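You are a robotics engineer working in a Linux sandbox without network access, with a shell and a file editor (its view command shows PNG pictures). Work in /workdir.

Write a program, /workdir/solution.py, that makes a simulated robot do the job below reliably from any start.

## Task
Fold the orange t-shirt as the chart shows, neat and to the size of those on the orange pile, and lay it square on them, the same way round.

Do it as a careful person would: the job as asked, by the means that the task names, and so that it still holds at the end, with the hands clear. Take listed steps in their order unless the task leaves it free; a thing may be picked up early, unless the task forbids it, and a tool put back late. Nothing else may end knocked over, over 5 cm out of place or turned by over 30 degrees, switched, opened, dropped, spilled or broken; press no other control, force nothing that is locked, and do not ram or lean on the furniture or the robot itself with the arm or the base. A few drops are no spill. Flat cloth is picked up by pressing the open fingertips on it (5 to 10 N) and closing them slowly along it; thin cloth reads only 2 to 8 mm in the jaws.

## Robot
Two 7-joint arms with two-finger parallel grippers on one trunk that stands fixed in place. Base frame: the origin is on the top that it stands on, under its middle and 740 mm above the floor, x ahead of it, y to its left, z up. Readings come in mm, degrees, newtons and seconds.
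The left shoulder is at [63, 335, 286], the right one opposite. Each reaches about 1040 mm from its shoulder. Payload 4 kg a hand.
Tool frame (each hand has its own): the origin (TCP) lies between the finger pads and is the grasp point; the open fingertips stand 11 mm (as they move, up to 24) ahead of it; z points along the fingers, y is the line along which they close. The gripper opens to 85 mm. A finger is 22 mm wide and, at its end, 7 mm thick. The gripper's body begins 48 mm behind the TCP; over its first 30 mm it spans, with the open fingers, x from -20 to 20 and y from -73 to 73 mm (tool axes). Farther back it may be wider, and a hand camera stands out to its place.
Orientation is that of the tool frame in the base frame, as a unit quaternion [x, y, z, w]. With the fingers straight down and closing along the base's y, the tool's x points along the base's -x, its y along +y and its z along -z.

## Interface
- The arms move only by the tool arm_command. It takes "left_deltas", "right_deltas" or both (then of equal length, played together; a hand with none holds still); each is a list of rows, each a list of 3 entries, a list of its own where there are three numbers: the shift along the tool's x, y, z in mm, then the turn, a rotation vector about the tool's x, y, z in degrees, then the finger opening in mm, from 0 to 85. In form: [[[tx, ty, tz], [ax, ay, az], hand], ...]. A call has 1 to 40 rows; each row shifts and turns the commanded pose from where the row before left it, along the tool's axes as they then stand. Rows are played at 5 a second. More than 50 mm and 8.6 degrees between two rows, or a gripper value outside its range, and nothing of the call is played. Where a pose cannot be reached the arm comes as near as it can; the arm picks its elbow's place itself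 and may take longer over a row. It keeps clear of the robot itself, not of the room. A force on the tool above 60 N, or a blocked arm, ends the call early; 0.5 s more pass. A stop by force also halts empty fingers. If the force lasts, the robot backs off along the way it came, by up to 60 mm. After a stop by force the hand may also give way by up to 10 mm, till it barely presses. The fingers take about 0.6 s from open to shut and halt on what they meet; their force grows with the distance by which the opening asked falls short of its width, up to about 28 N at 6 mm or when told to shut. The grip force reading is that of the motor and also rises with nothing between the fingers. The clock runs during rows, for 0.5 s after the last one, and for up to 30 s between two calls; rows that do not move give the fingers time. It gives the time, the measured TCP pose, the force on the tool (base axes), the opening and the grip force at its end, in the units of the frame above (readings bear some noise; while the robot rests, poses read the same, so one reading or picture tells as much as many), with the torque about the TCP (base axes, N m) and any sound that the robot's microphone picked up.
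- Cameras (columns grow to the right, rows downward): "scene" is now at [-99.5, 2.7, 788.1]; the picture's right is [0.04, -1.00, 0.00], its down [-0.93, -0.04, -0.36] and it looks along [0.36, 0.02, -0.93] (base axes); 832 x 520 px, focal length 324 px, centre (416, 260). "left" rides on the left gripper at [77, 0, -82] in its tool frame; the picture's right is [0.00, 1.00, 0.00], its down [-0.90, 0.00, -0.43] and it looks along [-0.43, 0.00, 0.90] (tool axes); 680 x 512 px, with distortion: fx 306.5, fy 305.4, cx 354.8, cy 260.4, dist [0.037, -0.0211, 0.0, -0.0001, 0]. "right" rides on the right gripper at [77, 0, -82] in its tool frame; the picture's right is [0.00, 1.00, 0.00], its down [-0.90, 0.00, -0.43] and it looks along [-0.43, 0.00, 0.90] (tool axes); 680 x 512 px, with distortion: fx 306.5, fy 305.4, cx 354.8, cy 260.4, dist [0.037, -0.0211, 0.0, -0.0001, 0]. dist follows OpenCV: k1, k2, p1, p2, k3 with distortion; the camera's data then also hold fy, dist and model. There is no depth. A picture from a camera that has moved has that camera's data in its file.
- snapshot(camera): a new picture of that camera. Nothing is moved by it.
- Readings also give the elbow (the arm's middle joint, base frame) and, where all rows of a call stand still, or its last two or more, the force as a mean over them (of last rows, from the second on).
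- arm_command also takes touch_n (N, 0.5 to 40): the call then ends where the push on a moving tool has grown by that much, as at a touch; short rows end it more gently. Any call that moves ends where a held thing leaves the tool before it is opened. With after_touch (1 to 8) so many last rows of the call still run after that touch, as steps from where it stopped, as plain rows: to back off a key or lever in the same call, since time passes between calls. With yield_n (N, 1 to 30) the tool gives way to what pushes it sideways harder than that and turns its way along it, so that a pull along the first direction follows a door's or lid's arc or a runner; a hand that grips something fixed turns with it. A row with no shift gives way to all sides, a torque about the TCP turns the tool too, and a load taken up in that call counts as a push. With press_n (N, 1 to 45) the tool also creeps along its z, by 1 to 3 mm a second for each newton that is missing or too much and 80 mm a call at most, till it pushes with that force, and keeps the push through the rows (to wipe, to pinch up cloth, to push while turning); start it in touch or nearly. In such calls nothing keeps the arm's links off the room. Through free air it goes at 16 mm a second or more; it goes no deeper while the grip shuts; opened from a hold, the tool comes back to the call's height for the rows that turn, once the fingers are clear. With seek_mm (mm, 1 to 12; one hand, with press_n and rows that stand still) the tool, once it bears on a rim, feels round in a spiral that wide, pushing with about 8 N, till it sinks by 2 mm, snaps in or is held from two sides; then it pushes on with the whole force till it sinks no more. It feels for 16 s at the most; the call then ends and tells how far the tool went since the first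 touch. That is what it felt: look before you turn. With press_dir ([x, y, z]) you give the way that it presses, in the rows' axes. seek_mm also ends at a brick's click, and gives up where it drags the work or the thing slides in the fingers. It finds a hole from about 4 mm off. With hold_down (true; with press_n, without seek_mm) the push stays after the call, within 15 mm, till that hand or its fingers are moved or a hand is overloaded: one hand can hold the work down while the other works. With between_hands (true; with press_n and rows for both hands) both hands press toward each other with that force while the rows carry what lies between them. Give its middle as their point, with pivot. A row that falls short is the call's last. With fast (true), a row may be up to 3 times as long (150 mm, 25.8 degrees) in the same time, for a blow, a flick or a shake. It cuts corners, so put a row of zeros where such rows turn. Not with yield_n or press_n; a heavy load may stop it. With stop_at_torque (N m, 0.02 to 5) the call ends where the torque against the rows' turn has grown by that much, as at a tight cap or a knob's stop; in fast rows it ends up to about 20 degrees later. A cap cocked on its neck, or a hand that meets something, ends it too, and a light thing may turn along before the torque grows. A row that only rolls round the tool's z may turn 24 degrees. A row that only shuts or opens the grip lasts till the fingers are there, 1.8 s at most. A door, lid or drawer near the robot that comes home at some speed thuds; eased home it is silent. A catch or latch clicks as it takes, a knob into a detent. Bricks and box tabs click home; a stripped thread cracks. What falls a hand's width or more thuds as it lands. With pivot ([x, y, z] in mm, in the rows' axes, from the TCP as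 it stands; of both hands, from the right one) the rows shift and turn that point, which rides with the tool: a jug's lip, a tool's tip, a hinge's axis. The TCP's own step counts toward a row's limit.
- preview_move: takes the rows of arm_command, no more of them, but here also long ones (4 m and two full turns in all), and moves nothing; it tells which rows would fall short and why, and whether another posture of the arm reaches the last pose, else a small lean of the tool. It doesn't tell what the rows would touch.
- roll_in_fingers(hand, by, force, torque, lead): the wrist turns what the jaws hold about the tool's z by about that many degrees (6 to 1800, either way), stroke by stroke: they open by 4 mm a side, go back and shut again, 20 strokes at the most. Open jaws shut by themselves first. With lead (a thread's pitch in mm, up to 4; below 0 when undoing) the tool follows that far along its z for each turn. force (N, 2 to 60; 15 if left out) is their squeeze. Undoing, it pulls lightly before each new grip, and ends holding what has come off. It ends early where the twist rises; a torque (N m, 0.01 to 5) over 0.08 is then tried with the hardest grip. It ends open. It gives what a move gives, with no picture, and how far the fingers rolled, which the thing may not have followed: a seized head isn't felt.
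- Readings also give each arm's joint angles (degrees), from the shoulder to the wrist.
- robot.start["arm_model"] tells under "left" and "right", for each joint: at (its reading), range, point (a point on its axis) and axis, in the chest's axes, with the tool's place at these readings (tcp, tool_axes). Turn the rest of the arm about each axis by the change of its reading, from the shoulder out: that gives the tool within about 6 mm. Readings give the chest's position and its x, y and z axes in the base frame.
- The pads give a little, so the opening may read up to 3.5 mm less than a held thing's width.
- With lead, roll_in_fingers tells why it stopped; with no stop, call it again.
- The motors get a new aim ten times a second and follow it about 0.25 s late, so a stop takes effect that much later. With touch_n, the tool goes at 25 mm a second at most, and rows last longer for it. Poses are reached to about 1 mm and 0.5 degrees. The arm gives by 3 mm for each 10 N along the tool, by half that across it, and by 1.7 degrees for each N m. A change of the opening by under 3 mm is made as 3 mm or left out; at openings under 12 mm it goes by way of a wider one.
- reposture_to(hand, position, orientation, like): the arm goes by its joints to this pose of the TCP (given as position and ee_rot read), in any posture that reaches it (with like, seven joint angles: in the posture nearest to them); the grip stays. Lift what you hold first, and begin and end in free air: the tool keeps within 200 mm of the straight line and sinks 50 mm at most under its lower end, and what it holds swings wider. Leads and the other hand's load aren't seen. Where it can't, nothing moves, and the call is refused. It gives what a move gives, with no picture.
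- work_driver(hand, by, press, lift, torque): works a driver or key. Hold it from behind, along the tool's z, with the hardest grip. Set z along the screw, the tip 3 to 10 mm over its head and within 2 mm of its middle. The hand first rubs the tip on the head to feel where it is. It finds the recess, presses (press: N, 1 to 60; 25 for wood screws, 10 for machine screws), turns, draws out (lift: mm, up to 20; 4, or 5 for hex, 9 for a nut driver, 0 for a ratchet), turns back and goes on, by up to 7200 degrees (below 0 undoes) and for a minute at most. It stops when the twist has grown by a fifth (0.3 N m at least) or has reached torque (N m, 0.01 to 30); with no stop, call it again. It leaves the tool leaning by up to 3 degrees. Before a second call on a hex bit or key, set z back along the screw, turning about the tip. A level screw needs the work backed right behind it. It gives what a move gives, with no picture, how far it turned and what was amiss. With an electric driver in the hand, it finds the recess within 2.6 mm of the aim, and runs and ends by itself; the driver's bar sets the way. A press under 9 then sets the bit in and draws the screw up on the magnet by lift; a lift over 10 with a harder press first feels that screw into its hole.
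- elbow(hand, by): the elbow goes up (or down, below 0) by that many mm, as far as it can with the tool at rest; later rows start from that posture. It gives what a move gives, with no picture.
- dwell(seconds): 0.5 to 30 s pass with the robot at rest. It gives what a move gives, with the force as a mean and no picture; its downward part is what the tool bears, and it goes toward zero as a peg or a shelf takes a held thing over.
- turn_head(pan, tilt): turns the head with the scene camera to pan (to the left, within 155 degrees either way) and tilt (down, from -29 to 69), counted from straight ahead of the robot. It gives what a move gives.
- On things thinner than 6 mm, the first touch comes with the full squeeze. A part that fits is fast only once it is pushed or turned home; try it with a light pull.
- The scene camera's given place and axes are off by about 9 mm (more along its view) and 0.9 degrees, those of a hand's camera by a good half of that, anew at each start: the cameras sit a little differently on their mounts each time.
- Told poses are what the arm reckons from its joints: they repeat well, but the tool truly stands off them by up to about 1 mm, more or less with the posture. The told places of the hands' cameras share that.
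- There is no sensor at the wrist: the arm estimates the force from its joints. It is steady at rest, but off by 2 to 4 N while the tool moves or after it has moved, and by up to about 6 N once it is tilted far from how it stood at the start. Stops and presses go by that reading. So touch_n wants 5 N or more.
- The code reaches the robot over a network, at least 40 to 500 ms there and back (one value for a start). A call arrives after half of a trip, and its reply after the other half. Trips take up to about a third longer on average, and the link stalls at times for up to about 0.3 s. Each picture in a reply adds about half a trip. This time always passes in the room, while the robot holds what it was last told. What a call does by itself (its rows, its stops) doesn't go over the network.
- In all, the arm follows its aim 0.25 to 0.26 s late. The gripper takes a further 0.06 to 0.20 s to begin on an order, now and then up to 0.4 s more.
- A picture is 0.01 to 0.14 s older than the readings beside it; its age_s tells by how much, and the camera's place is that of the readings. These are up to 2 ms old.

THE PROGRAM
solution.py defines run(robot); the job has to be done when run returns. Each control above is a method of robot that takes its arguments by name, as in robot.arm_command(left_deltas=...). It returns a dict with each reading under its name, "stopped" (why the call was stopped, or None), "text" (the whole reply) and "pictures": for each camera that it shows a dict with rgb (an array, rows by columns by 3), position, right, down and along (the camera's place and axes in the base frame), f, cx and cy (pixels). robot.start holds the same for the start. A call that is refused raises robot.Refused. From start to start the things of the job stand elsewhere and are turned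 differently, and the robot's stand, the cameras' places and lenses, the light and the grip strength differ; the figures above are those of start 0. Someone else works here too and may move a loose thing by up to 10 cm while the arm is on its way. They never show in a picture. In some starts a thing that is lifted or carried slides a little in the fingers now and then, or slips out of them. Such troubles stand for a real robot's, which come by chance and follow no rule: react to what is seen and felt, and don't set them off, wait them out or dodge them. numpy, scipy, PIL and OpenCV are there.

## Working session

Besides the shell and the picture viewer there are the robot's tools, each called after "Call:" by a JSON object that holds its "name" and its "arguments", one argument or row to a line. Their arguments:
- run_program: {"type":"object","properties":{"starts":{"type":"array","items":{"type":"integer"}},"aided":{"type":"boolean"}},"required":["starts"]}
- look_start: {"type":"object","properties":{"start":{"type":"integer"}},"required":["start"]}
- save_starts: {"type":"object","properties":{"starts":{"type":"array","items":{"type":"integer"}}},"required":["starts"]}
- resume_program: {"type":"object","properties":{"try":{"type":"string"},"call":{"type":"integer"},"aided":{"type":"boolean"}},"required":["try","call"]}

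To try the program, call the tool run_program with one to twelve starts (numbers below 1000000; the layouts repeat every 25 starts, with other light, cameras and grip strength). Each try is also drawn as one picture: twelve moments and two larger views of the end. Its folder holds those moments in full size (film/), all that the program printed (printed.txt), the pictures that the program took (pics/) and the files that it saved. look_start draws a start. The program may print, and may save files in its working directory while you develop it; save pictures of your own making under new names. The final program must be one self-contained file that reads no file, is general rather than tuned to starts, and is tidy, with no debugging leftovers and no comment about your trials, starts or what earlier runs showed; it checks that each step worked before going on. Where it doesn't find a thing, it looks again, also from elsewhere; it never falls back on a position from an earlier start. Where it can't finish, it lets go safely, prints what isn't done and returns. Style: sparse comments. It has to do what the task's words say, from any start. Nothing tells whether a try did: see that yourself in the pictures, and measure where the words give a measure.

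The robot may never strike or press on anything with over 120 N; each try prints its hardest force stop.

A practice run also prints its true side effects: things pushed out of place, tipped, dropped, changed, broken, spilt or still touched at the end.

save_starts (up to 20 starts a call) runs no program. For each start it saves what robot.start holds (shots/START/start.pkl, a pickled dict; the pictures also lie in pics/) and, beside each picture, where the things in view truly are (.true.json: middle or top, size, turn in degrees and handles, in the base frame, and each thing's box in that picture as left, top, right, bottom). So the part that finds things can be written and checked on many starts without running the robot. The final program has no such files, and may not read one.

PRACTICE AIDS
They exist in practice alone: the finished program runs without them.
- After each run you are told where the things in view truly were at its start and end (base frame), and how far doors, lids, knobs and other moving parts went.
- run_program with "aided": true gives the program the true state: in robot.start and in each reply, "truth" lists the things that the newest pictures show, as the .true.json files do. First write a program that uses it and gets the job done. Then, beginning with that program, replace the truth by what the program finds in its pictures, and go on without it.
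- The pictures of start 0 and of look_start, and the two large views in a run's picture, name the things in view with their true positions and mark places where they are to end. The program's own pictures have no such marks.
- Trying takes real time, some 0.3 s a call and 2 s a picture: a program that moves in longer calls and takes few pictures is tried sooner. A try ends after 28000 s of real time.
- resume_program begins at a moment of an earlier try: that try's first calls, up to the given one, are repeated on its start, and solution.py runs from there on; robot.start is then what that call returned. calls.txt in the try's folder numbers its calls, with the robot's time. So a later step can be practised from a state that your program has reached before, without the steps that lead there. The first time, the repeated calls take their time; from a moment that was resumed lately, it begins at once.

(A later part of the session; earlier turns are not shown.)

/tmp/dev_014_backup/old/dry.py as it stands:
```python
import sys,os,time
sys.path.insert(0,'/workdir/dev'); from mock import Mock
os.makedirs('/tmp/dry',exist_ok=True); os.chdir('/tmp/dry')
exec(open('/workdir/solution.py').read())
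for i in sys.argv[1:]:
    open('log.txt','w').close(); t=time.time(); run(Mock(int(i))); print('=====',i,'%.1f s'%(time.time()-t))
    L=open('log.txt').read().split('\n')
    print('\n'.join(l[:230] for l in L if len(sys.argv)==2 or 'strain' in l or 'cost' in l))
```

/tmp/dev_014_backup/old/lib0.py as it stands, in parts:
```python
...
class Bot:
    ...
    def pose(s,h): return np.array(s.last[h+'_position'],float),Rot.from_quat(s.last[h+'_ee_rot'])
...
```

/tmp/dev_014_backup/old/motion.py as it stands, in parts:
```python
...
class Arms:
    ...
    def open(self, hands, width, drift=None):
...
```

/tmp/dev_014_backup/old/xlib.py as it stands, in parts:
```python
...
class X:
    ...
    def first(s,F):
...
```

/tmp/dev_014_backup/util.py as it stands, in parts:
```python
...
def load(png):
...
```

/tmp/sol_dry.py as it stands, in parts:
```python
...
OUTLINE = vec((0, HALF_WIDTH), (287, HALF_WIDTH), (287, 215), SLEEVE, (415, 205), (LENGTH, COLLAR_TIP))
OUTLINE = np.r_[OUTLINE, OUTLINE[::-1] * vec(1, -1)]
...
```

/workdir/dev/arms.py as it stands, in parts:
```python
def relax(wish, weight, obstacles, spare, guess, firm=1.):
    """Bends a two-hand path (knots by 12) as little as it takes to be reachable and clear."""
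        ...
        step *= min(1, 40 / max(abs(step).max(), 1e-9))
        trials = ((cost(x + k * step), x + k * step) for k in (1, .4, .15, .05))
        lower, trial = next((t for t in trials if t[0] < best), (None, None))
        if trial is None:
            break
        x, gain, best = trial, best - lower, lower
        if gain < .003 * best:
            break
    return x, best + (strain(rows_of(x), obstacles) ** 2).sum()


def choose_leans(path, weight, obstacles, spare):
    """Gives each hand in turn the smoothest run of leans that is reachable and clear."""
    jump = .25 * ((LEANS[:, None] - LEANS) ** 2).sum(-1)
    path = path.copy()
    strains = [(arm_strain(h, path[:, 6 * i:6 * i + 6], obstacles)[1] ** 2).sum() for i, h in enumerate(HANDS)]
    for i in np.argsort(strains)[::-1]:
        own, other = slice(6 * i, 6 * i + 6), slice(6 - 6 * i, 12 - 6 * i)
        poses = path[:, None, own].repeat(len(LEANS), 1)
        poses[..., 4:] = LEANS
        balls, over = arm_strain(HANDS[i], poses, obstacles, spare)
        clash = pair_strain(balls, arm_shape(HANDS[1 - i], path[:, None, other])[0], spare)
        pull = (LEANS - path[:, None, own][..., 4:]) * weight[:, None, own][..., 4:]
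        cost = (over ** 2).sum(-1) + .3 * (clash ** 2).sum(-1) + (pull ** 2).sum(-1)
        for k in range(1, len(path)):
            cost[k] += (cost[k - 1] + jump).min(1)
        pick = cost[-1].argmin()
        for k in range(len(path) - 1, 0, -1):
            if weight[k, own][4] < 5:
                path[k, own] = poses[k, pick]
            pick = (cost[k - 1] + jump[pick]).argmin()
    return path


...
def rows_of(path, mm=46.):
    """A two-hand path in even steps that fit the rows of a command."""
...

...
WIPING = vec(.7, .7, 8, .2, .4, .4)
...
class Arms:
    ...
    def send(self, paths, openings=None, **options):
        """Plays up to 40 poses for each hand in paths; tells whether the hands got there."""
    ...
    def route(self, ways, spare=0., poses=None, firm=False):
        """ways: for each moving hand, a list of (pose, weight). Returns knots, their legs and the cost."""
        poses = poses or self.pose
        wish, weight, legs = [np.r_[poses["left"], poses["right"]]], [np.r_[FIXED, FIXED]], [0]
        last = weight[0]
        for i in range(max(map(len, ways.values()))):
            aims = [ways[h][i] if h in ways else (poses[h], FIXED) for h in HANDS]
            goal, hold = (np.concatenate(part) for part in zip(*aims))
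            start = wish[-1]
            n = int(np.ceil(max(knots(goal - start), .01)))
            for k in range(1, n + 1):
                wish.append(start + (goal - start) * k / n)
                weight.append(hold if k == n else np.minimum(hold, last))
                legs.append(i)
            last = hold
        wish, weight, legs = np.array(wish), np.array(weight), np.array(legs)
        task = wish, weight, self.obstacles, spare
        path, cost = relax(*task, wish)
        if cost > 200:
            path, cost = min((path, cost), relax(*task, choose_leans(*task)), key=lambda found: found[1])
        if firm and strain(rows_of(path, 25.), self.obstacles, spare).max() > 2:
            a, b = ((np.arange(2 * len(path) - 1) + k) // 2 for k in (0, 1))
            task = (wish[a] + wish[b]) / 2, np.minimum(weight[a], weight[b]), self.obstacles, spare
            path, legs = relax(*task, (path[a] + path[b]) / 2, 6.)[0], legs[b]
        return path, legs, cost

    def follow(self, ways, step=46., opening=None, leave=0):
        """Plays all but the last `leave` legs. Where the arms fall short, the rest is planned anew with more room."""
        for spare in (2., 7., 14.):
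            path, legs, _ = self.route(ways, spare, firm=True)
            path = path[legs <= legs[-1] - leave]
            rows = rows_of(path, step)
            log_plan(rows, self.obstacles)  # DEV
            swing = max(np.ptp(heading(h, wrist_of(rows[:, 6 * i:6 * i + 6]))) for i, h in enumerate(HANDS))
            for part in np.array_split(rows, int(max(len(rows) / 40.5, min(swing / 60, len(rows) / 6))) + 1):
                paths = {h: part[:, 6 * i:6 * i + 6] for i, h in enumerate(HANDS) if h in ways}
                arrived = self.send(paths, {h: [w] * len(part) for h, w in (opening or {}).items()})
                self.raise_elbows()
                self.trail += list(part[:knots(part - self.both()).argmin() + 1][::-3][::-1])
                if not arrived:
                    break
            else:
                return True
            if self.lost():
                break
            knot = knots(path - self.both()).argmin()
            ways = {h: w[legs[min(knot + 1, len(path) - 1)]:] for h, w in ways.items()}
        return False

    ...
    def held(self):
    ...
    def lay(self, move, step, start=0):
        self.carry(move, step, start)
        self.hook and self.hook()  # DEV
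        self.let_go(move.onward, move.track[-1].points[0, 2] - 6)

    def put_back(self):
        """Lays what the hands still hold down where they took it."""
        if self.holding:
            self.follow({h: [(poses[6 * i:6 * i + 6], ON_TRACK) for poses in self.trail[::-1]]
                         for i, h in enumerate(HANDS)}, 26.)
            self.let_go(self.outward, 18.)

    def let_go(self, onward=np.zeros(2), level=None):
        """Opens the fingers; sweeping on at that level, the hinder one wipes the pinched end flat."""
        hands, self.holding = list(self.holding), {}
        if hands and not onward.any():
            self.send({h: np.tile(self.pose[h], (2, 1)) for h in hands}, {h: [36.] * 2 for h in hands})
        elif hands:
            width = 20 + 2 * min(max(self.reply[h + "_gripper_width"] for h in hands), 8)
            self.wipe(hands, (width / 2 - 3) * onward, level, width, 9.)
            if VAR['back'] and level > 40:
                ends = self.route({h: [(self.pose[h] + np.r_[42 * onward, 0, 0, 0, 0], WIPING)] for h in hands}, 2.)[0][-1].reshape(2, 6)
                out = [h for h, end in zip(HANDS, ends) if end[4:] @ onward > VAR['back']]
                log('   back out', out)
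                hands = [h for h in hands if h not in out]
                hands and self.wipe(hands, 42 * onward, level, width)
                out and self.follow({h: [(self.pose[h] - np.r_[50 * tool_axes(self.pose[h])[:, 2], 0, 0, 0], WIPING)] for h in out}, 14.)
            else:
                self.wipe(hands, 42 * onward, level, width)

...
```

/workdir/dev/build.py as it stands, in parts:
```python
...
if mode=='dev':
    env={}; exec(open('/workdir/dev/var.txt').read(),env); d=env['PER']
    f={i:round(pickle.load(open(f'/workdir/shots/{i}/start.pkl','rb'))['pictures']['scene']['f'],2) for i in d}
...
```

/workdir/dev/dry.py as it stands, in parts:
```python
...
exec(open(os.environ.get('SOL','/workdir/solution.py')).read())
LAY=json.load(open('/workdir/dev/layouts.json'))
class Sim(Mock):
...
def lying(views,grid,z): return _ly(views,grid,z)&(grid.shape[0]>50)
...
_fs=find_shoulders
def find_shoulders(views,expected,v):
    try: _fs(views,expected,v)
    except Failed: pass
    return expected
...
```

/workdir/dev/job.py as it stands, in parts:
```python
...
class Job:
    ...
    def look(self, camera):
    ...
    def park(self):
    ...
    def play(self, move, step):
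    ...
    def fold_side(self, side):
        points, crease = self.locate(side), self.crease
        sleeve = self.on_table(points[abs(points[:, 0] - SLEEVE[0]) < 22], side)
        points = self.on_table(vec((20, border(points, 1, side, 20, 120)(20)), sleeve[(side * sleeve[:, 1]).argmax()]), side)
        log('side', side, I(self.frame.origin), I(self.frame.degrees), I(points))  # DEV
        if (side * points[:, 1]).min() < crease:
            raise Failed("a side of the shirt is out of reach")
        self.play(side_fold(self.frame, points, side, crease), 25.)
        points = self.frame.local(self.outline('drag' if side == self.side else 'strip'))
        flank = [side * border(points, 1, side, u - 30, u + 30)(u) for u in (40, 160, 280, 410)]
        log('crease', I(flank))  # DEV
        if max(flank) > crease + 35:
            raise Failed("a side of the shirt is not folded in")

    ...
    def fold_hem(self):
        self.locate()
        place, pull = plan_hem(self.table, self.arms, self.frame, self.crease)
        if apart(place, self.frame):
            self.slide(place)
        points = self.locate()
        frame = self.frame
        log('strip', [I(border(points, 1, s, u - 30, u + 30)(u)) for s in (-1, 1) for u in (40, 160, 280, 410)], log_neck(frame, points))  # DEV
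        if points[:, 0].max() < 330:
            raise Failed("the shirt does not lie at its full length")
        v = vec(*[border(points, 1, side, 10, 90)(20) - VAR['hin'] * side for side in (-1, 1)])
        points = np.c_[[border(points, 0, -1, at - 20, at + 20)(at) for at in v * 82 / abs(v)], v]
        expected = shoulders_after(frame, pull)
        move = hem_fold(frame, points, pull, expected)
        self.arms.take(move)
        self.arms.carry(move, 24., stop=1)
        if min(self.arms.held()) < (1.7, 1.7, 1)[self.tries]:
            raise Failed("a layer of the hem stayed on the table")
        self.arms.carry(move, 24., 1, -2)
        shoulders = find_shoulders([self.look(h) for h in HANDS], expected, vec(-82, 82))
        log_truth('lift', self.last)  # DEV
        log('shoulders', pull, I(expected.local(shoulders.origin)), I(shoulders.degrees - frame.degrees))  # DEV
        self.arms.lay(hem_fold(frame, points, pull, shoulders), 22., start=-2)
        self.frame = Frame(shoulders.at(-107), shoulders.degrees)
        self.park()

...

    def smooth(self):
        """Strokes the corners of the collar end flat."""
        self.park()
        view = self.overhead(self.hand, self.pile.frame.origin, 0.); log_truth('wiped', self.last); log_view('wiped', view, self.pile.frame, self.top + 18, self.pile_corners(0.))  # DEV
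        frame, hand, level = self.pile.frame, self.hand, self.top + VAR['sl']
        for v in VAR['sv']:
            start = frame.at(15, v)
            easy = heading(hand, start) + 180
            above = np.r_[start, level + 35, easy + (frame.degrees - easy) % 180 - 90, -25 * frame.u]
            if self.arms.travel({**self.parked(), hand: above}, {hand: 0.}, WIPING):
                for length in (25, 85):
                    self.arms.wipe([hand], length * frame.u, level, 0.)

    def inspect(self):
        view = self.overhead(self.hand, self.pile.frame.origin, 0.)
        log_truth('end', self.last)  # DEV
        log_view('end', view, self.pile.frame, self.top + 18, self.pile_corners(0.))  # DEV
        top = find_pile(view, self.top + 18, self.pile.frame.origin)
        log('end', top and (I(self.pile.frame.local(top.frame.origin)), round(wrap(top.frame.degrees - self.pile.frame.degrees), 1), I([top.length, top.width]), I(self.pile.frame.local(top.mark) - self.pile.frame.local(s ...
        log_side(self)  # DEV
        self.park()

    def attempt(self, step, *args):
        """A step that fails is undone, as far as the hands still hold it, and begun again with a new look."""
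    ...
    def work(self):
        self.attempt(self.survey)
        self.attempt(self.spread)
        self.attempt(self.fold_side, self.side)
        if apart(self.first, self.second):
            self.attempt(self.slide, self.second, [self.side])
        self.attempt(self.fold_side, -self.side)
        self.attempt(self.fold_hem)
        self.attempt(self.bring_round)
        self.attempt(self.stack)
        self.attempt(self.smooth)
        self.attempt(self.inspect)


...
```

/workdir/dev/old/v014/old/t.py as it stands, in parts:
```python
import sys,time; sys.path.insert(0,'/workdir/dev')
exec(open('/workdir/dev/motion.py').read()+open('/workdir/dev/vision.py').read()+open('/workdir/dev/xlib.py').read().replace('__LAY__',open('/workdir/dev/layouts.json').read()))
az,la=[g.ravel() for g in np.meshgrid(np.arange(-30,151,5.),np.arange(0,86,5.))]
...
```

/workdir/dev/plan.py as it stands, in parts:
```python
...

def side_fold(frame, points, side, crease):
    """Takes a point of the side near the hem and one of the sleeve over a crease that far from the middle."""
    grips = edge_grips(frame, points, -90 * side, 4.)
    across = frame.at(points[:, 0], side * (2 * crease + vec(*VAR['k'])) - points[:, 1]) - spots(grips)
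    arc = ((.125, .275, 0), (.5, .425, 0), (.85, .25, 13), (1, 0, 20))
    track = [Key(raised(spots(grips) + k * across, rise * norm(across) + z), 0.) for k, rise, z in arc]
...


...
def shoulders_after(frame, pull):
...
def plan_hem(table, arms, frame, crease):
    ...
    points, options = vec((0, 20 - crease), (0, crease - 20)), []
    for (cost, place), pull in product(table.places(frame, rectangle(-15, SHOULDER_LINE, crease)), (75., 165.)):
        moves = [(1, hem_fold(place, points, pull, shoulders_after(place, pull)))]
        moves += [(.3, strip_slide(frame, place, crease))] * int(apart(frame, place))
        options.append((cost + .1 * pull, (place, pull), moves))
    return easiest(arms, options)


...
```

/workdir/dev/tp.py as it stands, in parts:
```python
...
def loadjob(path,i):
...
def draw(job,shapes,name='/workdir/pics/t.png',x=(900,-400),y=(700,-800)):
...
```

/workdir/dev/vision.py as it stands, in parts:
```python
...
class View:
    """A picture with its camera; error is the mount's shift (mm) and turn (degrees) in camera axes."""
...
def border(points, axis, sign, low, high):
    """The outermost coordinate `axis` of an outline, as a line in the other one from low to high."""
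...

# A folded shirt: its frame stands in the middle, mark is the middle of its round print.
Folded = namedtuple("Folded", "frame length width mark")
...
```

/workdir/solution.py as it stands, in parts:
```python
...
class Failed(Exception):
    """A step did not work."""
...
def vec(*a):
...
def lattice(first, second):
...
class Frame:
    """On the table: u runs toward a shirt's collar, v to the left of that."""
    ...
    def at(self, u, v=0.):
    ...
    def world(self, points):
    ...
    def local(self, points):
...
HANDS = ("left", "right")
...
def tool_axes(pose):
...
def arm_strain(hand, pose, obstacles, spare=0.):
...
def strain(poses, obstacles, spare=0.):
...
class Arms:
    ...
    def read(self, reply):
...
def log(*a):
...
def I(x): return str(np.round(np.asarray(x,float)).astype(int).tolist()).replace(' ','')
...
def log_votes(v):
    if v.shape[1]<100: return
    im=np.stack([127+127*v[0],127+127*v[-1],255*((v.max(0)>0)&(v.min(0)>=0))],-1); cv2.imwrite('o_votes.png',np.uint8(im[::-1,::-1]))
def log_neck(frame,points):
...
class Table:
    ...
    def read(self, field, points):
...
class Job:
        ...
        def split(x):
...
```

View /workdir/pics/t.png

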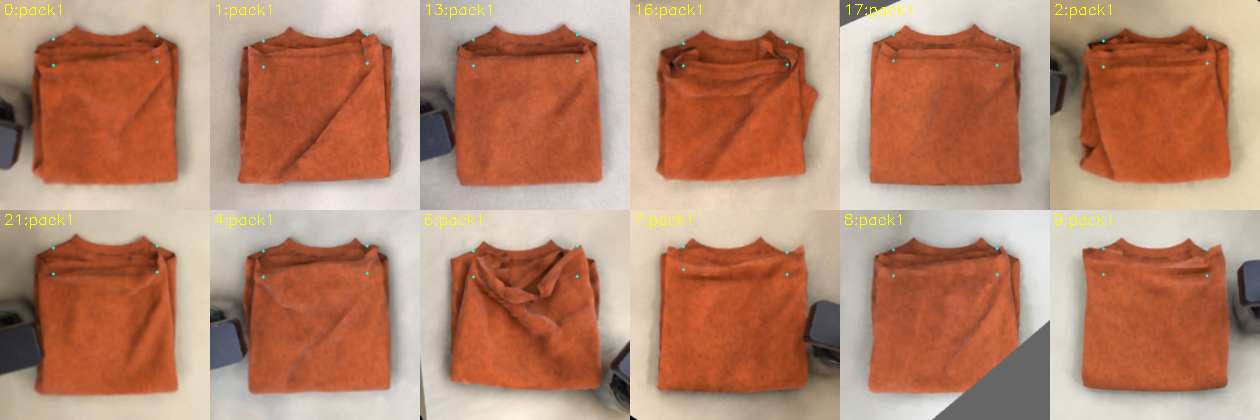

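```bash
cd /workdir && python3 - <<'P'
import re,numpy as np
exec(open('/workdir/solution.py').read().split('# ---------------------------------------------------------------- motion')[0])
for s in (20,11,9,2,4,6,16,23,3,8,13):
    T=open(f'/workdir/runs/024_start{s}/log.txt').read().split('\n')
    for i,x in enumerate(T):
        if x.startswith('side '):
            m=re.match(r'side (\S+) (\S+) (\S+) (\S+)',x); sd=int(m[1]); F=Frame(eval(m[2]),float(m[3])); on=-sd*F.v
            L=[y for y in T[i:i+22] if y.startswith('t=')]
            k=[j for j,y in enumerate(L) if all(20<float(w)<30 for w in re.findall(r' w([\d.]+)',y))][:2]
            o=''
            for j in (k[0]-1,k[1]):
                ps=[np.array(eval(p),float) for p in re.findall(r'\| \w (\[.*?\]) e',L[j])]; ps.sort(key=lambda p:F.local(p)[0])
                o+=' | '+' '.join('z%2d fwd %3.0f side %3.0f;'%(p[2],p[4:]@on,p[4:]@F.u) for p in ps)
            print(s,sd,m[4],o)
P
sed -i 's/after=\[x for x in T\[i:\] if x.startswith(.t=.)\]\[:2\]/after=[x for x in T[i:] if x.startswith("t=")][:1]*2/' dev/sweep.py; python3 dev/sweep.py 024 20,11,9,2,4,6,16,3,8 2>&1 | cut -c1-130; python3 dev/fin.py 024 11,20,8,2 hang,laid
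```

```text
20 -1 [[20,-174],[383,-222]]  | z20 fwd -15 side   0; z19 fwd -18 side   3; | z12 fwd -15 side   0; z14 fwd -18 side   3;
20 1 [[20,168],[375,265]]  | z19 fwd  -9 side  -5; z19 fwd -17 side  12; | z15 fwd  -3 side  -9; z14 fwd -17 side   6;
11 -1 [[20,-171],[384,-221]]  | z20 fwd -15 side   0; z20 fwd -18 side   4; | z12 fwd -15 side   0; z13 fwd -18 side   3;
11 1 [[20,177],[363,274]]  | z20 fwd  -7 side  -6; z20 fwd -16 side   8; | z15 fwd  -2 side -10; z12 fwd -15 side   5;
9 -1 [[20,-172],[385,-221]]  | z20 fwd -15 side  -1; z19 fwd -18 side   4; | z13 fwd -15 side   0; z14 fwd -18 side   4;
9 1 [[20,174],[376,262]]  | z20 fwd  -7 side  -6; z20 fwd -17 side  12; | z15 fwd  -3 side -10; z14 fwd -17 side   7;
2 -1 [[20,-167],[385,-226]]  | z20 fwd -17 side  -2; z20 fwd -15 side  -0; | z14 fwd -17 side  -1; z12 fwd -15 side  -0;
2 1 [[20,177],[345,258]]  | z20 fwd  -5 side -11; z19 fwd -14 side   8; | z16 fwd  -3 side -16; z13 fwd -13 side   7;
4 1 [[20,172],[385,225]]  | z20 fwd -15 side  -0; z19 fwd -17 side   5; | z11 fwd -15 side  -0; z12 fwd -17 side   5;
4 -1 [[20,-177],[351,-253]]  | z20 fwd -12 side  -5; z20 fwd -16 side   8; | z14 fwd  -6 side  -9; z12 fwd -14 side   5;
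6 -1 [[20,-176],[374,-210]]  | z14 fwd   2 side   1; z15 fwd -18 side   0; | z17 fwd  11 side  -4; z13 fwd -18 side   0;
6 1 [[20,156],[386,253]]  | z18 fwd -20 side -16; z17 fwd   3 side  -2; | z17 fwd -20 side -17; z17 fwd   9 side   1;
16 1 [[20,176],[366,216]]  | z17 fwd -15 side  -0; z15 fwd -16 side   1; | z12 fwd -15 side  -0; z12 fwd -16 side   1;
16 -1 [[20,-173],[343,-195]]  | z16 fwd -16 side   0; z17 fwd -15 side  -1; | z13 fwd -16 side   0; z12 fwd -16 side   0;
23 -1 [[20,-176],[366,-234]]  | z15 fwd   3 side   8; z17 fwd -15 side   0; | z21 fwd  20 side  -5; z12 fwd -15 side   0;
23 1 [[20,171],[386,233]]  | z15 fwd -16 side -12; z17 fwd  -5 side  -0; | z15 fwd -13 side -13; z13 fwd  -3 side  -0;
3 -1 [[20,-171],[386,-234]]  | z15 fwd   5 side  -8; z15 fwd -18 side   0; | z19 fwd  10 side -19; z13 fwd -18 side   0;
3 1 [[20,157],[387,227]]  | z14 fwd -18 side -12; z15 fwd  -4 side   1; | z15 fwd -15 side -14; z14 fwd  -1 side   2;
8 1 [[20,172],[380,232]]  | z15 fwd -16 side   1; z17 fwd -15 side   0; | z13 fwd -16 side   1; z12 fwd -15 side   0;
8 -1 [[20,-170],[348,-265]]  | z17 fwd -16 side   0; z16 fwd -14 side   0; | z13 fwd -16 side   0; z11 fwd -12 side  -1;
13 -1 [[20,-174],[386,-224]]  | z20 fwd -20 side  -6; z19 fwd -15 side   0; | z15 fwd -20 side  -6; z12 fwd -15 side   0;
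13 1 [[20,177],[350,263]]  | z18 fwd  -8 side -19; z18 fwd  -9 side  10; | z16 fwd  -8 side -20; z15 fwd  -1 side   9;
20 l at [ 57 -77] z 66.0 fwd 27 side -19 (pick -12) in 18 yaw 1 low 54 F 4 3 fold end [[-113], [-82]] collar [111]
20 r at [70 84] z 60.0 fwd -16 side 0 (pick -0) in -0 yaw -2 low 52 F 3 1 fold end [[-112], [-81]] collar [132]
11 l at [ 54 -77] z 72.0 fwd 41 side -7 (pick -12) in 7 yaw 1 low 57 F 1 1 fold end [[-127], [-79]] collar [99]
11 r at [70 85] z 59.0 fwd -15 side -1 (pick -0) in -1 yaw -1 low 53 F 2 0 fold end [[-113], [-63]] collar [146]
9 l at [ 66 -76] z 65.0 fwd 19 side -15 (pick -12) in 20 yaw -14 low 55 F 3 0 fold end [[-119], [-113]] collar [105]
9 r at [68 83] z 61.0 fwd -15 side 0 (pick -0) in 0 yaw -1 low 54 F 2 0 fold end [[-116], [-96]] collar [134]
2 l at [ 70 -76] z 62.0 fwd 13 side -19 (pick -12) in 19 yaw 1 low 52 F 3 1 fold end [[-104], [-84]] collar [113]
2 r at [68 85] z 59.0 fwd -22 side -1 (pick 0) in -1 yaw -1 low 58 F 4 1 fold end [[-120], [-78]] collar [139]
4 l at [ 51 -79] z 72.0 fwd 36 side -24 (pick -8) in 23 yaw 1 low 59 F 0 0 fold end [[-104], [-51]] collar [131]
4 r at [68 75] z 61.0 fwd -10 side -4 (pick 8) in -4 yaw -1 low 53 F 2 1 fold end [[-110], [-61]] collar [147]
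6 l at [ 72 -77] z 61.0 fwd -7 side -13 (pick -12) in 13 yaw -0 low 52 F 2 0 fold end [[-114], [-83]] collar [112]
6 r at [62 83] z 60.0 fwd -16 side -7 (pick -0) in -7 yaw -1 low 53 F 2 1 fold end [[-115], [-84]] collar [125]
16 l at [ 65 -77] z 61.0 fwd -10 side -14 (pick -12) in 14 yaw 1 low 51 F 1 1 fold end [[-112], [-79]] collar [110]
16 r at [76 80] z 61.0 fwd -14 side -6 (pick 4) in -6 yaw -1 low 53 F 2 1 fold end [[-111], [-69]] collar [132]
3 l at [ 70 -75] z 62.0 fwd -12 side -8 (pick -12) in 9 yaw 1 low 52 F 3 4 fold end [[-117], [-117]] collar [105]
3 r at [69 86] z 61.0 fwd -15 side -3 (pick 0) in -3 yaw -1 low 54 F 0 1 fold end [[-114], [-100]] collar [115]
8 l at [ 70 -79] z 62.0 fwd 0 side -37 (pick -12) in 37 yaw 1 low 51 F 3 2 fold end [[-111], [-98]] collar [110]
8 r at [74 81] z 60.0 fwd -15 side -0 (pick 4) in -0 yaw 0 low 52 F 1 1 fold end [[-122], [-106]] collar [114]
11 hang top 306.0 hem (-157,49,299) (-164,-43,301) cuff (-145,46,208) (-139,3,201) neck (-167,0,283) box (-168,-100,274) (-117,-75,115) (-116,106,95) (-165,102,178)
11 laid top 91.0 hem (71,44,80) (42,-46,82) cuff (7,39,46) (-8,-3,49) neck (50,-4,70) box (-127,-84,59) (64,-108,67) (79,99,83) (-113,116,48)
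20 hang top 309.0 hem (-164,41,294) (-165,-46,299) cuff (-149,53,213) (-152,78,248) neck (-169,-1,284) box (-173,-93,199) (-127,-96,93) (-126,112,98) (-168,108,162)
20 laid top 90.0 hem (60,37,79) (41,-48,74) cuff (13,49,52) (47,70,48) neck (50,-5,67) box (-113,-103,45) (65,-102,54) (70,109,59) (-112,112,52)
8 hang top 308.0 hem (-156,55,295) (-164,-52,289) cuff (-140,-17,211) (-149,-33,198) neck (-165,7,280) box (-129,-104,91) (-117,107,95) (-163,108,205) (-163,-97,147)
8 laid top 84.0 hem (74,55,78) (60,-54,73) cuff (11,-19,49) (0,-38,50) neck (61,3,66) box (-111,-117,44) (81,-106,53) (84,101,83) (-122,105,51)
2 hang top 310.0 hem (-158,43,308) (-163,-37,298) cuff (-154,56,211) (-150,27,230) neck (-171,1,280) box (-165,-101,269) (-138,-90,233) (-134,112,110) (-169,111,117)
2 laid top 86.0 hem (77,40,85) (61,-36,76) cuff (9,46,49) (22,20,51) neck (56,0,66) box (-104,-91,68) (73,-103,57) (77,96,73) (-120,99,57)
```

```bash
cd /workdir && python3 - <<'P'
def sub(p,*pairs):
    p='/workdir/dev/'+p; s=open(p).read()
    for a,b in pairs:
        if isinstance(a,tuple): a=s[s.index(a[0]):s.index(a[1])] if a[1] else s[s.index(a[0]):]
        assert s.count(a)==1,(p,a,s.count(a)); s=s.replace(a,b)
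    open(p,'w').write(s)
open('/workdir/dev/sub.py','w').write('''def sub(p,*pairs):
    p='/workdir/dev/'+p; s=open(p).read()
    for a,b in pairs:
        if isinstance(a,tuple): a=s[s.index(a[0]):s.index(a[1],s.index(a[0]))] if a[1] else s[s.index(a[0]):]
        assert s.count(a)==1,(p,a,s.count(a)); s=s.replace(a,b)
    open(p,'w').write(s)
''')
import os
print([f for f in ('motion','arms') if 'def choose_leans' in open(f'/workdir/dev/{f}.py').read()])
sub('arms.py',
("def choose_leans(path, weight, obstacles, spare):","def choose_leans(path, weight, obstacles, spare, turns):"),
(("    strains = [(arm_strain(h, path","        own, other = slice"),"    for i in turns:\n"),
('''        if cost > 200:
            path, cost = min((path, cost), relax(*task, choose_leans(*task)), key=lambda found: found[1])
''','''        for turns in ((0, 1), (1, 0), (0, 1, 0, 1), (1, 0, 1, 0))[:4 if firm else 2]:
            if cost > 200:
                path, cost = min((path, cost), relax(*task, choose_leans(*task, turns)), key=lambda found: found[1])
'''),
("    return x, best + (strain(rows_of(x), obstacles) ** 2).sum()","    return x, best + 2 * (strain(rows_of(x), obstacles) ** 2).sum()"),
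('''        """Plays all but the last `leave` legs. Where the arms fall short, the rest is planned anew with more room."""
        for spare in (2., 7., 14.):
''','''        """Plays all but the last `leave` legs. If the arms fall short, it plans anew: with more room, then skipping a leg."""
        for spare, skip in ((2., 0), (7., 0), (14., 0), (7., 1), (7., 1)):
            ways = {h: w[min(skip, len(w) - 1 - leave):] for h, w in ways.items()}
'''),
("        self.let_go(move.onward, move.track[-1].points[0, 2] - 6)","        self.let_go(move.onward, move.track[-1].points[:, 2] - 6)"),
("            self.let_go(self.outward, 18.)","            self.let_go(self.outward, (18., 18.))"),
(("    def let_go(",None),'''    def let_go(self, onward=np.zeros(2), levels=(0., 0.)):
        """Opens the fingers; sweeping on at its level, each hand's hinder finger wipes the pinched end flat."""
        width = 20 + 2 * min(max(self.held(), default=0), 8)
        levels, self.holding = dict(zip(self.holding, levels)), {}
        if levels and not onward.any():
            self.send({h: np.tile(self.pose[h], (2, 1)) for h in levels}, {h: [36.] * 2 for h in levels})
        elif levels:
            self.follow(self.wiping(levels, (width / 2 - 3) * onward, width)[0], 9., dict.fromkeys(levels, width))
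            ways, ends = self.wiping(levels, 42 * onward, width)
            # Fingers that have to point forward would shovel the cloth along, so they back out instead.
            for h in levels:
                if ends[h][4:] @ onward > 24:
                    log('   back out', h)  # DEV
                    ways[h] = [(self.pose[h] - np.r_[50 * tool_axes(self.pose[h])[:, 2], 0, 0, 0], WIPING)]
            self.follow(ways, 14.)

    def wiping(self, levels, shift, width):
        """The ways and end poses for that shift, with the hinder fingertips level however the hands have to lean."""
        ways = {h: [(self.pose[h] + np.r_[shift, 0, 0, 0, 0], WIPING)] for h in levels}
        for _ in range(2):
            ends = dict(zip(HANDS, self.route(ways, 2.)[0][-1].reshape(2, 6)))
            for h, level in levels.items():
                axes = tool_axes(ends[h])
                dip = (width / 2 + 7) * axes[2, 1] * np.sign(axes[:2, 1] @ shift)
                ways[h][0][0][2] = level + 11 * abs(axes[2, 0]) + max(dip, -dip - 10)
        return ways, ends
'''))
sub('plan.py',
("def side_fold(frame, points, side, crease):","def side_fold(frame, points, side, crease, beneath=0.):"),
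('''    """Takes a point of the side near the hem and one of the sleeve over a crease that far from the middle."""''',
 '''    """Takes a point near the hem and one of the sleeve over a crease; the sleeve lands on what lies beneath."""'''),
("(.85, .25, 13), (1, 0, 20))","(.85, .25, 13), (1, 0, vec(20, 20 + beneath)))"),
("(75., 165.)","(75., 120.)"),("cost + .1 * pull","cost + .5 * pull"))
sub('job.py',
(("    def smooth(self):","    def inspect(self):"),""),
("    def inspect(self):\n","    def inspect(self):\n        self.park()\n"),
("        self.attempt(self.smooth)\n",""),
("self.play(side_fold(self.frame, points, side, crease), 25.)","self.play(side_fold(self.frame, points, side, crease, 5. * (side != self.side)), 25.)"),
('''        shoulders = find_shoulders([self.look(h) for h in HANDS], expected, vec(-82, 82))
''','''        shoulders = expected
        with suppress(Failed):
            shoulders = find_shoulders([self.look(h) for h in HANDS], expected)
'''))
sub('vision.py',
(("def find_shoulders(","# A folded shirt: its frame"),'''def find_shoulders(views, expected):
    """The frame in the middle of the shoulders' line."""
    grid = lattice(np.arange(-100, 90), np.arange(-170, 171))
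    mask = ndimage.binary_opening(lying(views, expected.world(grid), 5.), iterations=2)
    contours = cv2.findContours(mask.astype(np.uint8), cv2.RETR_EXTERNAL, cv2.CHAIN_APPROX_NONE)[0]
    if not contours:
        raise Failed("the shoulders are not to be seen")
    points = max(contours, key=cv2.contourArea)[:, 0, ::-1] + grid[0, 0]
    front = points[:, 0].max()
    middle = np.mean([border(points, 1, side, front - 85, front - 35)(front - 45) for side in (-1, 1)])
    ends = vec(*[border(points, 0, 1, middle + v - 12, middle + v + 12)(middle + v) for v in (-76, 76)]) - 2
    slant = np.degrees(np.arctan((ends[1] - ends[0]) / 152))
    return Frame(expected.at(ends.mean(), middle), expected.degrees - np.clip(slant, -6, 6))


'''))
sub('dry.py',("def find_shoulders(views,expected,v):\n    try: _fs(views,expected,v)","def find_shoulders(views,expected):\n    try: _fs(views,expected)"))
open('/workdir/dev/var.txt','w').write('''BASE=dict(hem=-16,k=(33,32),gather=42,ts=16.,tv=84,hs=(8.,30),hin=20,hz=30,taut=1.04,lay=((218,190),(123,125),(38,60),(-4,24)))
PER={}''')
P
python3 dev/build.py; cat dev/util.py; cat > /tmp/x.py <<'P'
exec(open('/workdir/dev/tp.py').read())
from util import load
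import re,glob
old={}; exec(open('/workdir/runs/024_start13/solution.py').read(),old)
ims=[]
for s in (20,11,9,2,4,6,16,23,3,8,13):
    d=f'/workdir/runs/024_start{s}'; job=loadjob(d+'/state_fold_hem().pkl',s)
    fs=sorted(glob.glob(d+'/pics/*.png')); pair=next((a,b) for a,b in zip(fs[3:],fs[4:]) if a.endswith('left.png') and b.endswith('right.png') and int(b[-13:-10])==int(a[-12:-9])+1)
    views=[View(load(f),job.errors[h]) for f,h in zip(pair,HANDS)]
    T=open(d+'/log.txt').read(); T=T[:T.index('\nstrip')] if s in (13,23) else T[:T.index('\nshoulders')]
    m=re.findall(r'plan 142.* s (\[\S+\]) (\S+)',T)[-1]; p=eval(m[0]); ex=shoulders_after(Frame(p[:2],p[2]),float(m[1]))
    try: a=old['find_shoulders'](views,ex,vec(-82,82)); a=(I(ex.local(a.origin)),round(a.degrees-ex.degrees,1))
    except Exception as e: a='fail'
    b=find_shoulders(views,ex); print(s,a,I(ex.local(b.origin)),round(b.degrees-ex.degrees,1)); ims.append(cv2.imread('o_votes.png'))
ims.append(ims[0]*0); cv2.imwrite('/workdir/pics/t.png',np.vstack([np.hstack(ims[i:i+4]) for i in (0,4,8)]))
P
OMP_NUM_THREADS=1 python3 /tmp/x.py
```

```text
['arms']
import numpy as np, cv2, pickle, json
def project(p,P):
    d=np.asarray(P,float)-np.array(p['position'])
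    x=d@np.array(p['right']);y=d@np.array(p['down']);z=d@np.array(p['along'])
    ok=z>1
    z=np.where(ok,z,1)
    x=x/z;y=y/z
    if 'dist' in p:
        k=p['dist'];r2=x*x+y*y
        ok&=r2<3
        s=1+k[0]*r2+k[1]*r2*r2+k[4]*r2**3
        x,y=x*s+2*k[2]*x*y+k[3]*(r2+2*x*x),y*s+k[2]*(r2+2*y*y)+2*k[3]*x*y
    u=p['cx']+p['f']*x; v=p['cy']+p.get('fy',p['f'])*y
    return np.where(ok,u,-1e4),np.where(ok,v,-1e4)
def ortho(p,x0,x1,y0,y1,res,z=0):
    xs=np.arange(x1,x0,-res);ys=np.arange(y1,y0,-res)
    X,Y=np.meshgrid(xs,ys,indexing='ij')
    u,v=project(p,np.stack([X,Y,np.full_like(X,z)],-1))
    return cv2.remap(np.ascontiguousarray(p['rgb']),u.astype(np.float32),v.astype(np.float32),cv2.INTER_LINEAR)
def load(png):
    p=json.load(open(png[:-4]+'.json'));p['rgb']=cv2.imread(png)[...,::-1].copy();return p
20 ('[-2,-13]', -0.2) [-1,-13] -0.6
11 ('[-3,2]', -0.8) [-2,2] -0.5
9 ('[2,-2]', -4.3) [3,-1] -4.1
2 ('[-7,-11]', -4.4) [-6,-11] -4.2
4 ('[-13,-7]', -0.2) [-12,-4] 0.7
6 ('[-1,-12]', -3.7) [0,-11] -3.2
16 ('[-21,-13]', 1.8) [-20,-13] 1.4
23 fail [-33,-37] 0.6
3 fail [-11,-24] -1.5
8 ('[-10,-4]', 0.9) [-10,-4] 1.3
13 fail [-25,19] -2.4
```

View /workdir/pics/t.png

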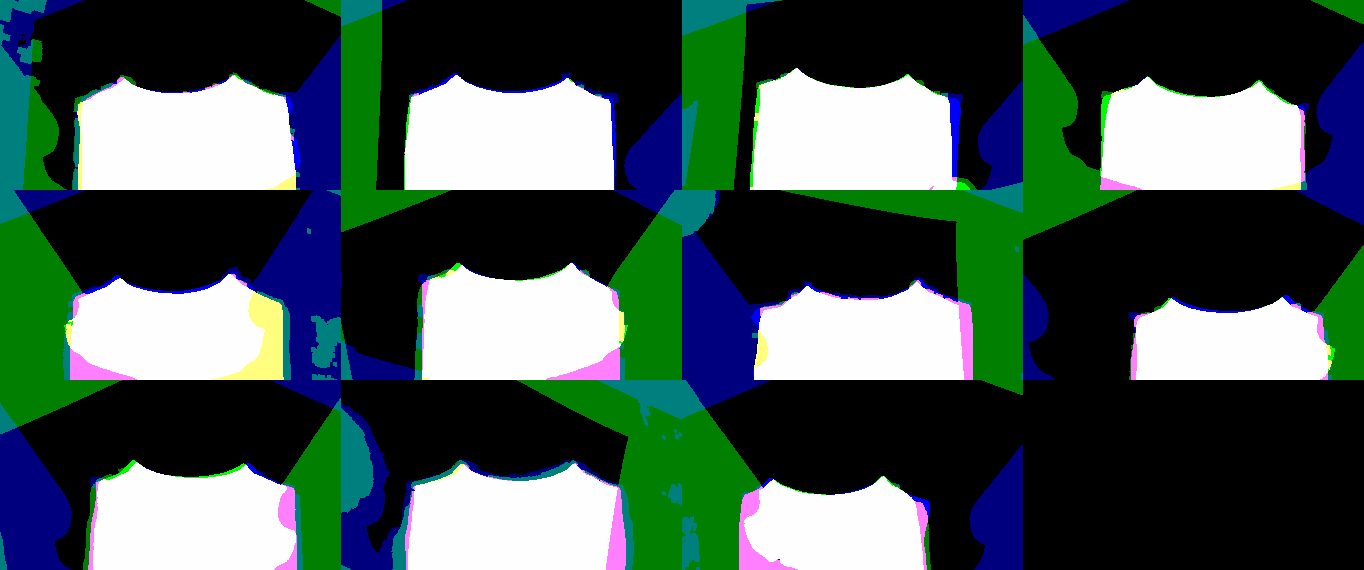

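```bash
cd /workdir && OMP_NUM_THREADS=1 python3 dev/dry.py 5 | grep -v "^t=\|^##" | cut -c1-200; mkdir -p /tmp/st5; cp /tmp/dry/*.pkl /tmp/st5/; cat > /tmp/x.py <<'P'
exec(open('/workdir/dev/tp.py').read())
job=loadjob('/tmp/st5/state_spread().pkl',5)
draw(job,[job.hem.outline,job.first.world(OUTLINE),job.second.world(OUTLINE)],x=(700,-400),y=(900,-700))
a=cv2.imread('/workdir/pics/t.png'); b=cv2.imread('/workdir/shots/5/pics/000_scene.png'); b=cv2.resize(b,(880,550)); cv2.imwrite('/workdir/pics/t.png',np.hstack([a,b]))
P
python3 /tmp/x.py
```

```text
===== 5 255.8 s sim 252
VAR {'hem': -16, 'k': (33, 32), 'gather': 42, 'ts': 16.0, 'tv': 84, 'hs': (8.0, 30), 'hin': 20, 'hz': 30, 'taut': 1.04, 'lay': ((218, 190), (123, 125), (38, 60), (-4, 24))}
STEP survey() at 0.0
   hem views left 3
   hem views right 3
   misfit 0.1
survey hand left [0.2, -0.0, 0.5, 0.0, -0.0, 0.0] [0.2, -0.1, 0.5, -0.0, -0.0, 0.0] scene [0.4, -0.2, -2.8, 0.0, 0.0, -0.0] top 41.0 pile [152,526] 13.0 [231,207] [-43,0] edge -86 -0.1 clutter [[583,-
   hem err [[-1,3],[1,-3]]
   pile err [0,0] -0.0
plan 10 prior 479 rough 884 ['123', '224', '32824', '33'] 70 s -1 [274,-158,108] [292,-136,100]  BEST
STEP spread() at 40.4
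take 32825 {'left': '[170,-12,4,204,0,0]', 'right': '[62,244,8,216,16,12]'}
   detour 4
   plan strain 16 row 25/25 R ball/cap (4, 0) at [170,-12,54,204,0,0,63,242,58,215,15,16]
   plan strain 17 row 3/3 R ball/cap (4, 0) at [170,-12,5,204,0,0,63,242,9,215,14,15]
   plan strain 30 row 46/57 L near at [358,126,226,291,20,-77,34,31,227,300,-12,1]
   detour 4
spread [481,522] 179 [239,-1]
STEP fold_side(-1,) at 76.60000000000001
side -1 [276,-159] 108 [[20,-176],[365,-261]]
take 125 {'right': '[427,-78,9,108,-9,27]', 'left': '[403,267,4,108,0,0]'}
   detour 4
   plan strain 10 row 22/22 R ball/cap (5, 8) at [403,267,54,108,0,-1,427,-79,59,108,-8,28]
crease [104,104,104,105]
STEP slide([-1],) at 97.39999999999999
take 46 {'right': '[333,-77,13,108,-4,11]', 'left': '[229,242,14,108,-5,15]'}
slid [[-1,-2],[479,-2]]
STEP fold_side(1,) at 109.8
side 1 [292,-138] 100 [[20,176],[364,260]]
take 161 {'right': '[124,-158,7,280,3,-16]', 'left': '[-24,186,8,110,-7,19]'}
crease [104,104,104,104]
STEP g() at 130.39999999999998
plan 142 prior 86 rough 156 ['627', '22'] 58 s [194,-198,80] 120.0  BEST
take 22 {'right': '[206,-102,11,280,0,0]', 'left': '[304,255,11,280,0,0]'}
slid [[-1,-1],[479,-1]]
strip ['-105', '-105', '-105', '-105', '105', '104', '105', '105'] neck [480,1]
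take 520 {'right': '[272,-201,7,170,-7,9]', 'left': '[124,-176,8,-10,13,6]'}
   detour 3
shoulders 120.0 [0,0] 0
   back out right
STEP bring_round() at 171.39999999999992
folded [237,35] 80 [234,204]
plan 71 prior 34 rough 4758 ['29594', '57'] 84 s [214,158,30]  BEST
take 57 {'left': '[314,23,22,80,2,12]', 'right': '[160,43,21,260,1,4]'}
   detour 4
   detour 4
STEP stack() at 193.39999999999995
pile [152,526] 13.0 [231,207]
pack [215,155] 30 [234,204] [105,105] [[62,-84],[62,84]] 51
take 33653 {'right': '[337,118,17,120,4,-39]', 'left': '[251,264,18,290,-1,-43]'}
   detour 4
   plan strain 26 row 19/19 R ball/cap (4, 9) at [251,264,68,290,-1,-43,336,119,67,120,6,-39]
   plan strain 13 row 1/2 R ball/cap (4, 9) at [251,264,43,290,-1,-43,336,119,42,120,6,-39]
left behind [0. 0.] [5.5, 5.5]
   plan strain 23 row 47/56 R far at [82,391,287,431,21,-58,76,554,286,252,-85,83]
   back out left
STEP inspect() at 240.99999999999997
end ('[5,6]', 0.0, '[215,193]', '[6,4]')
```

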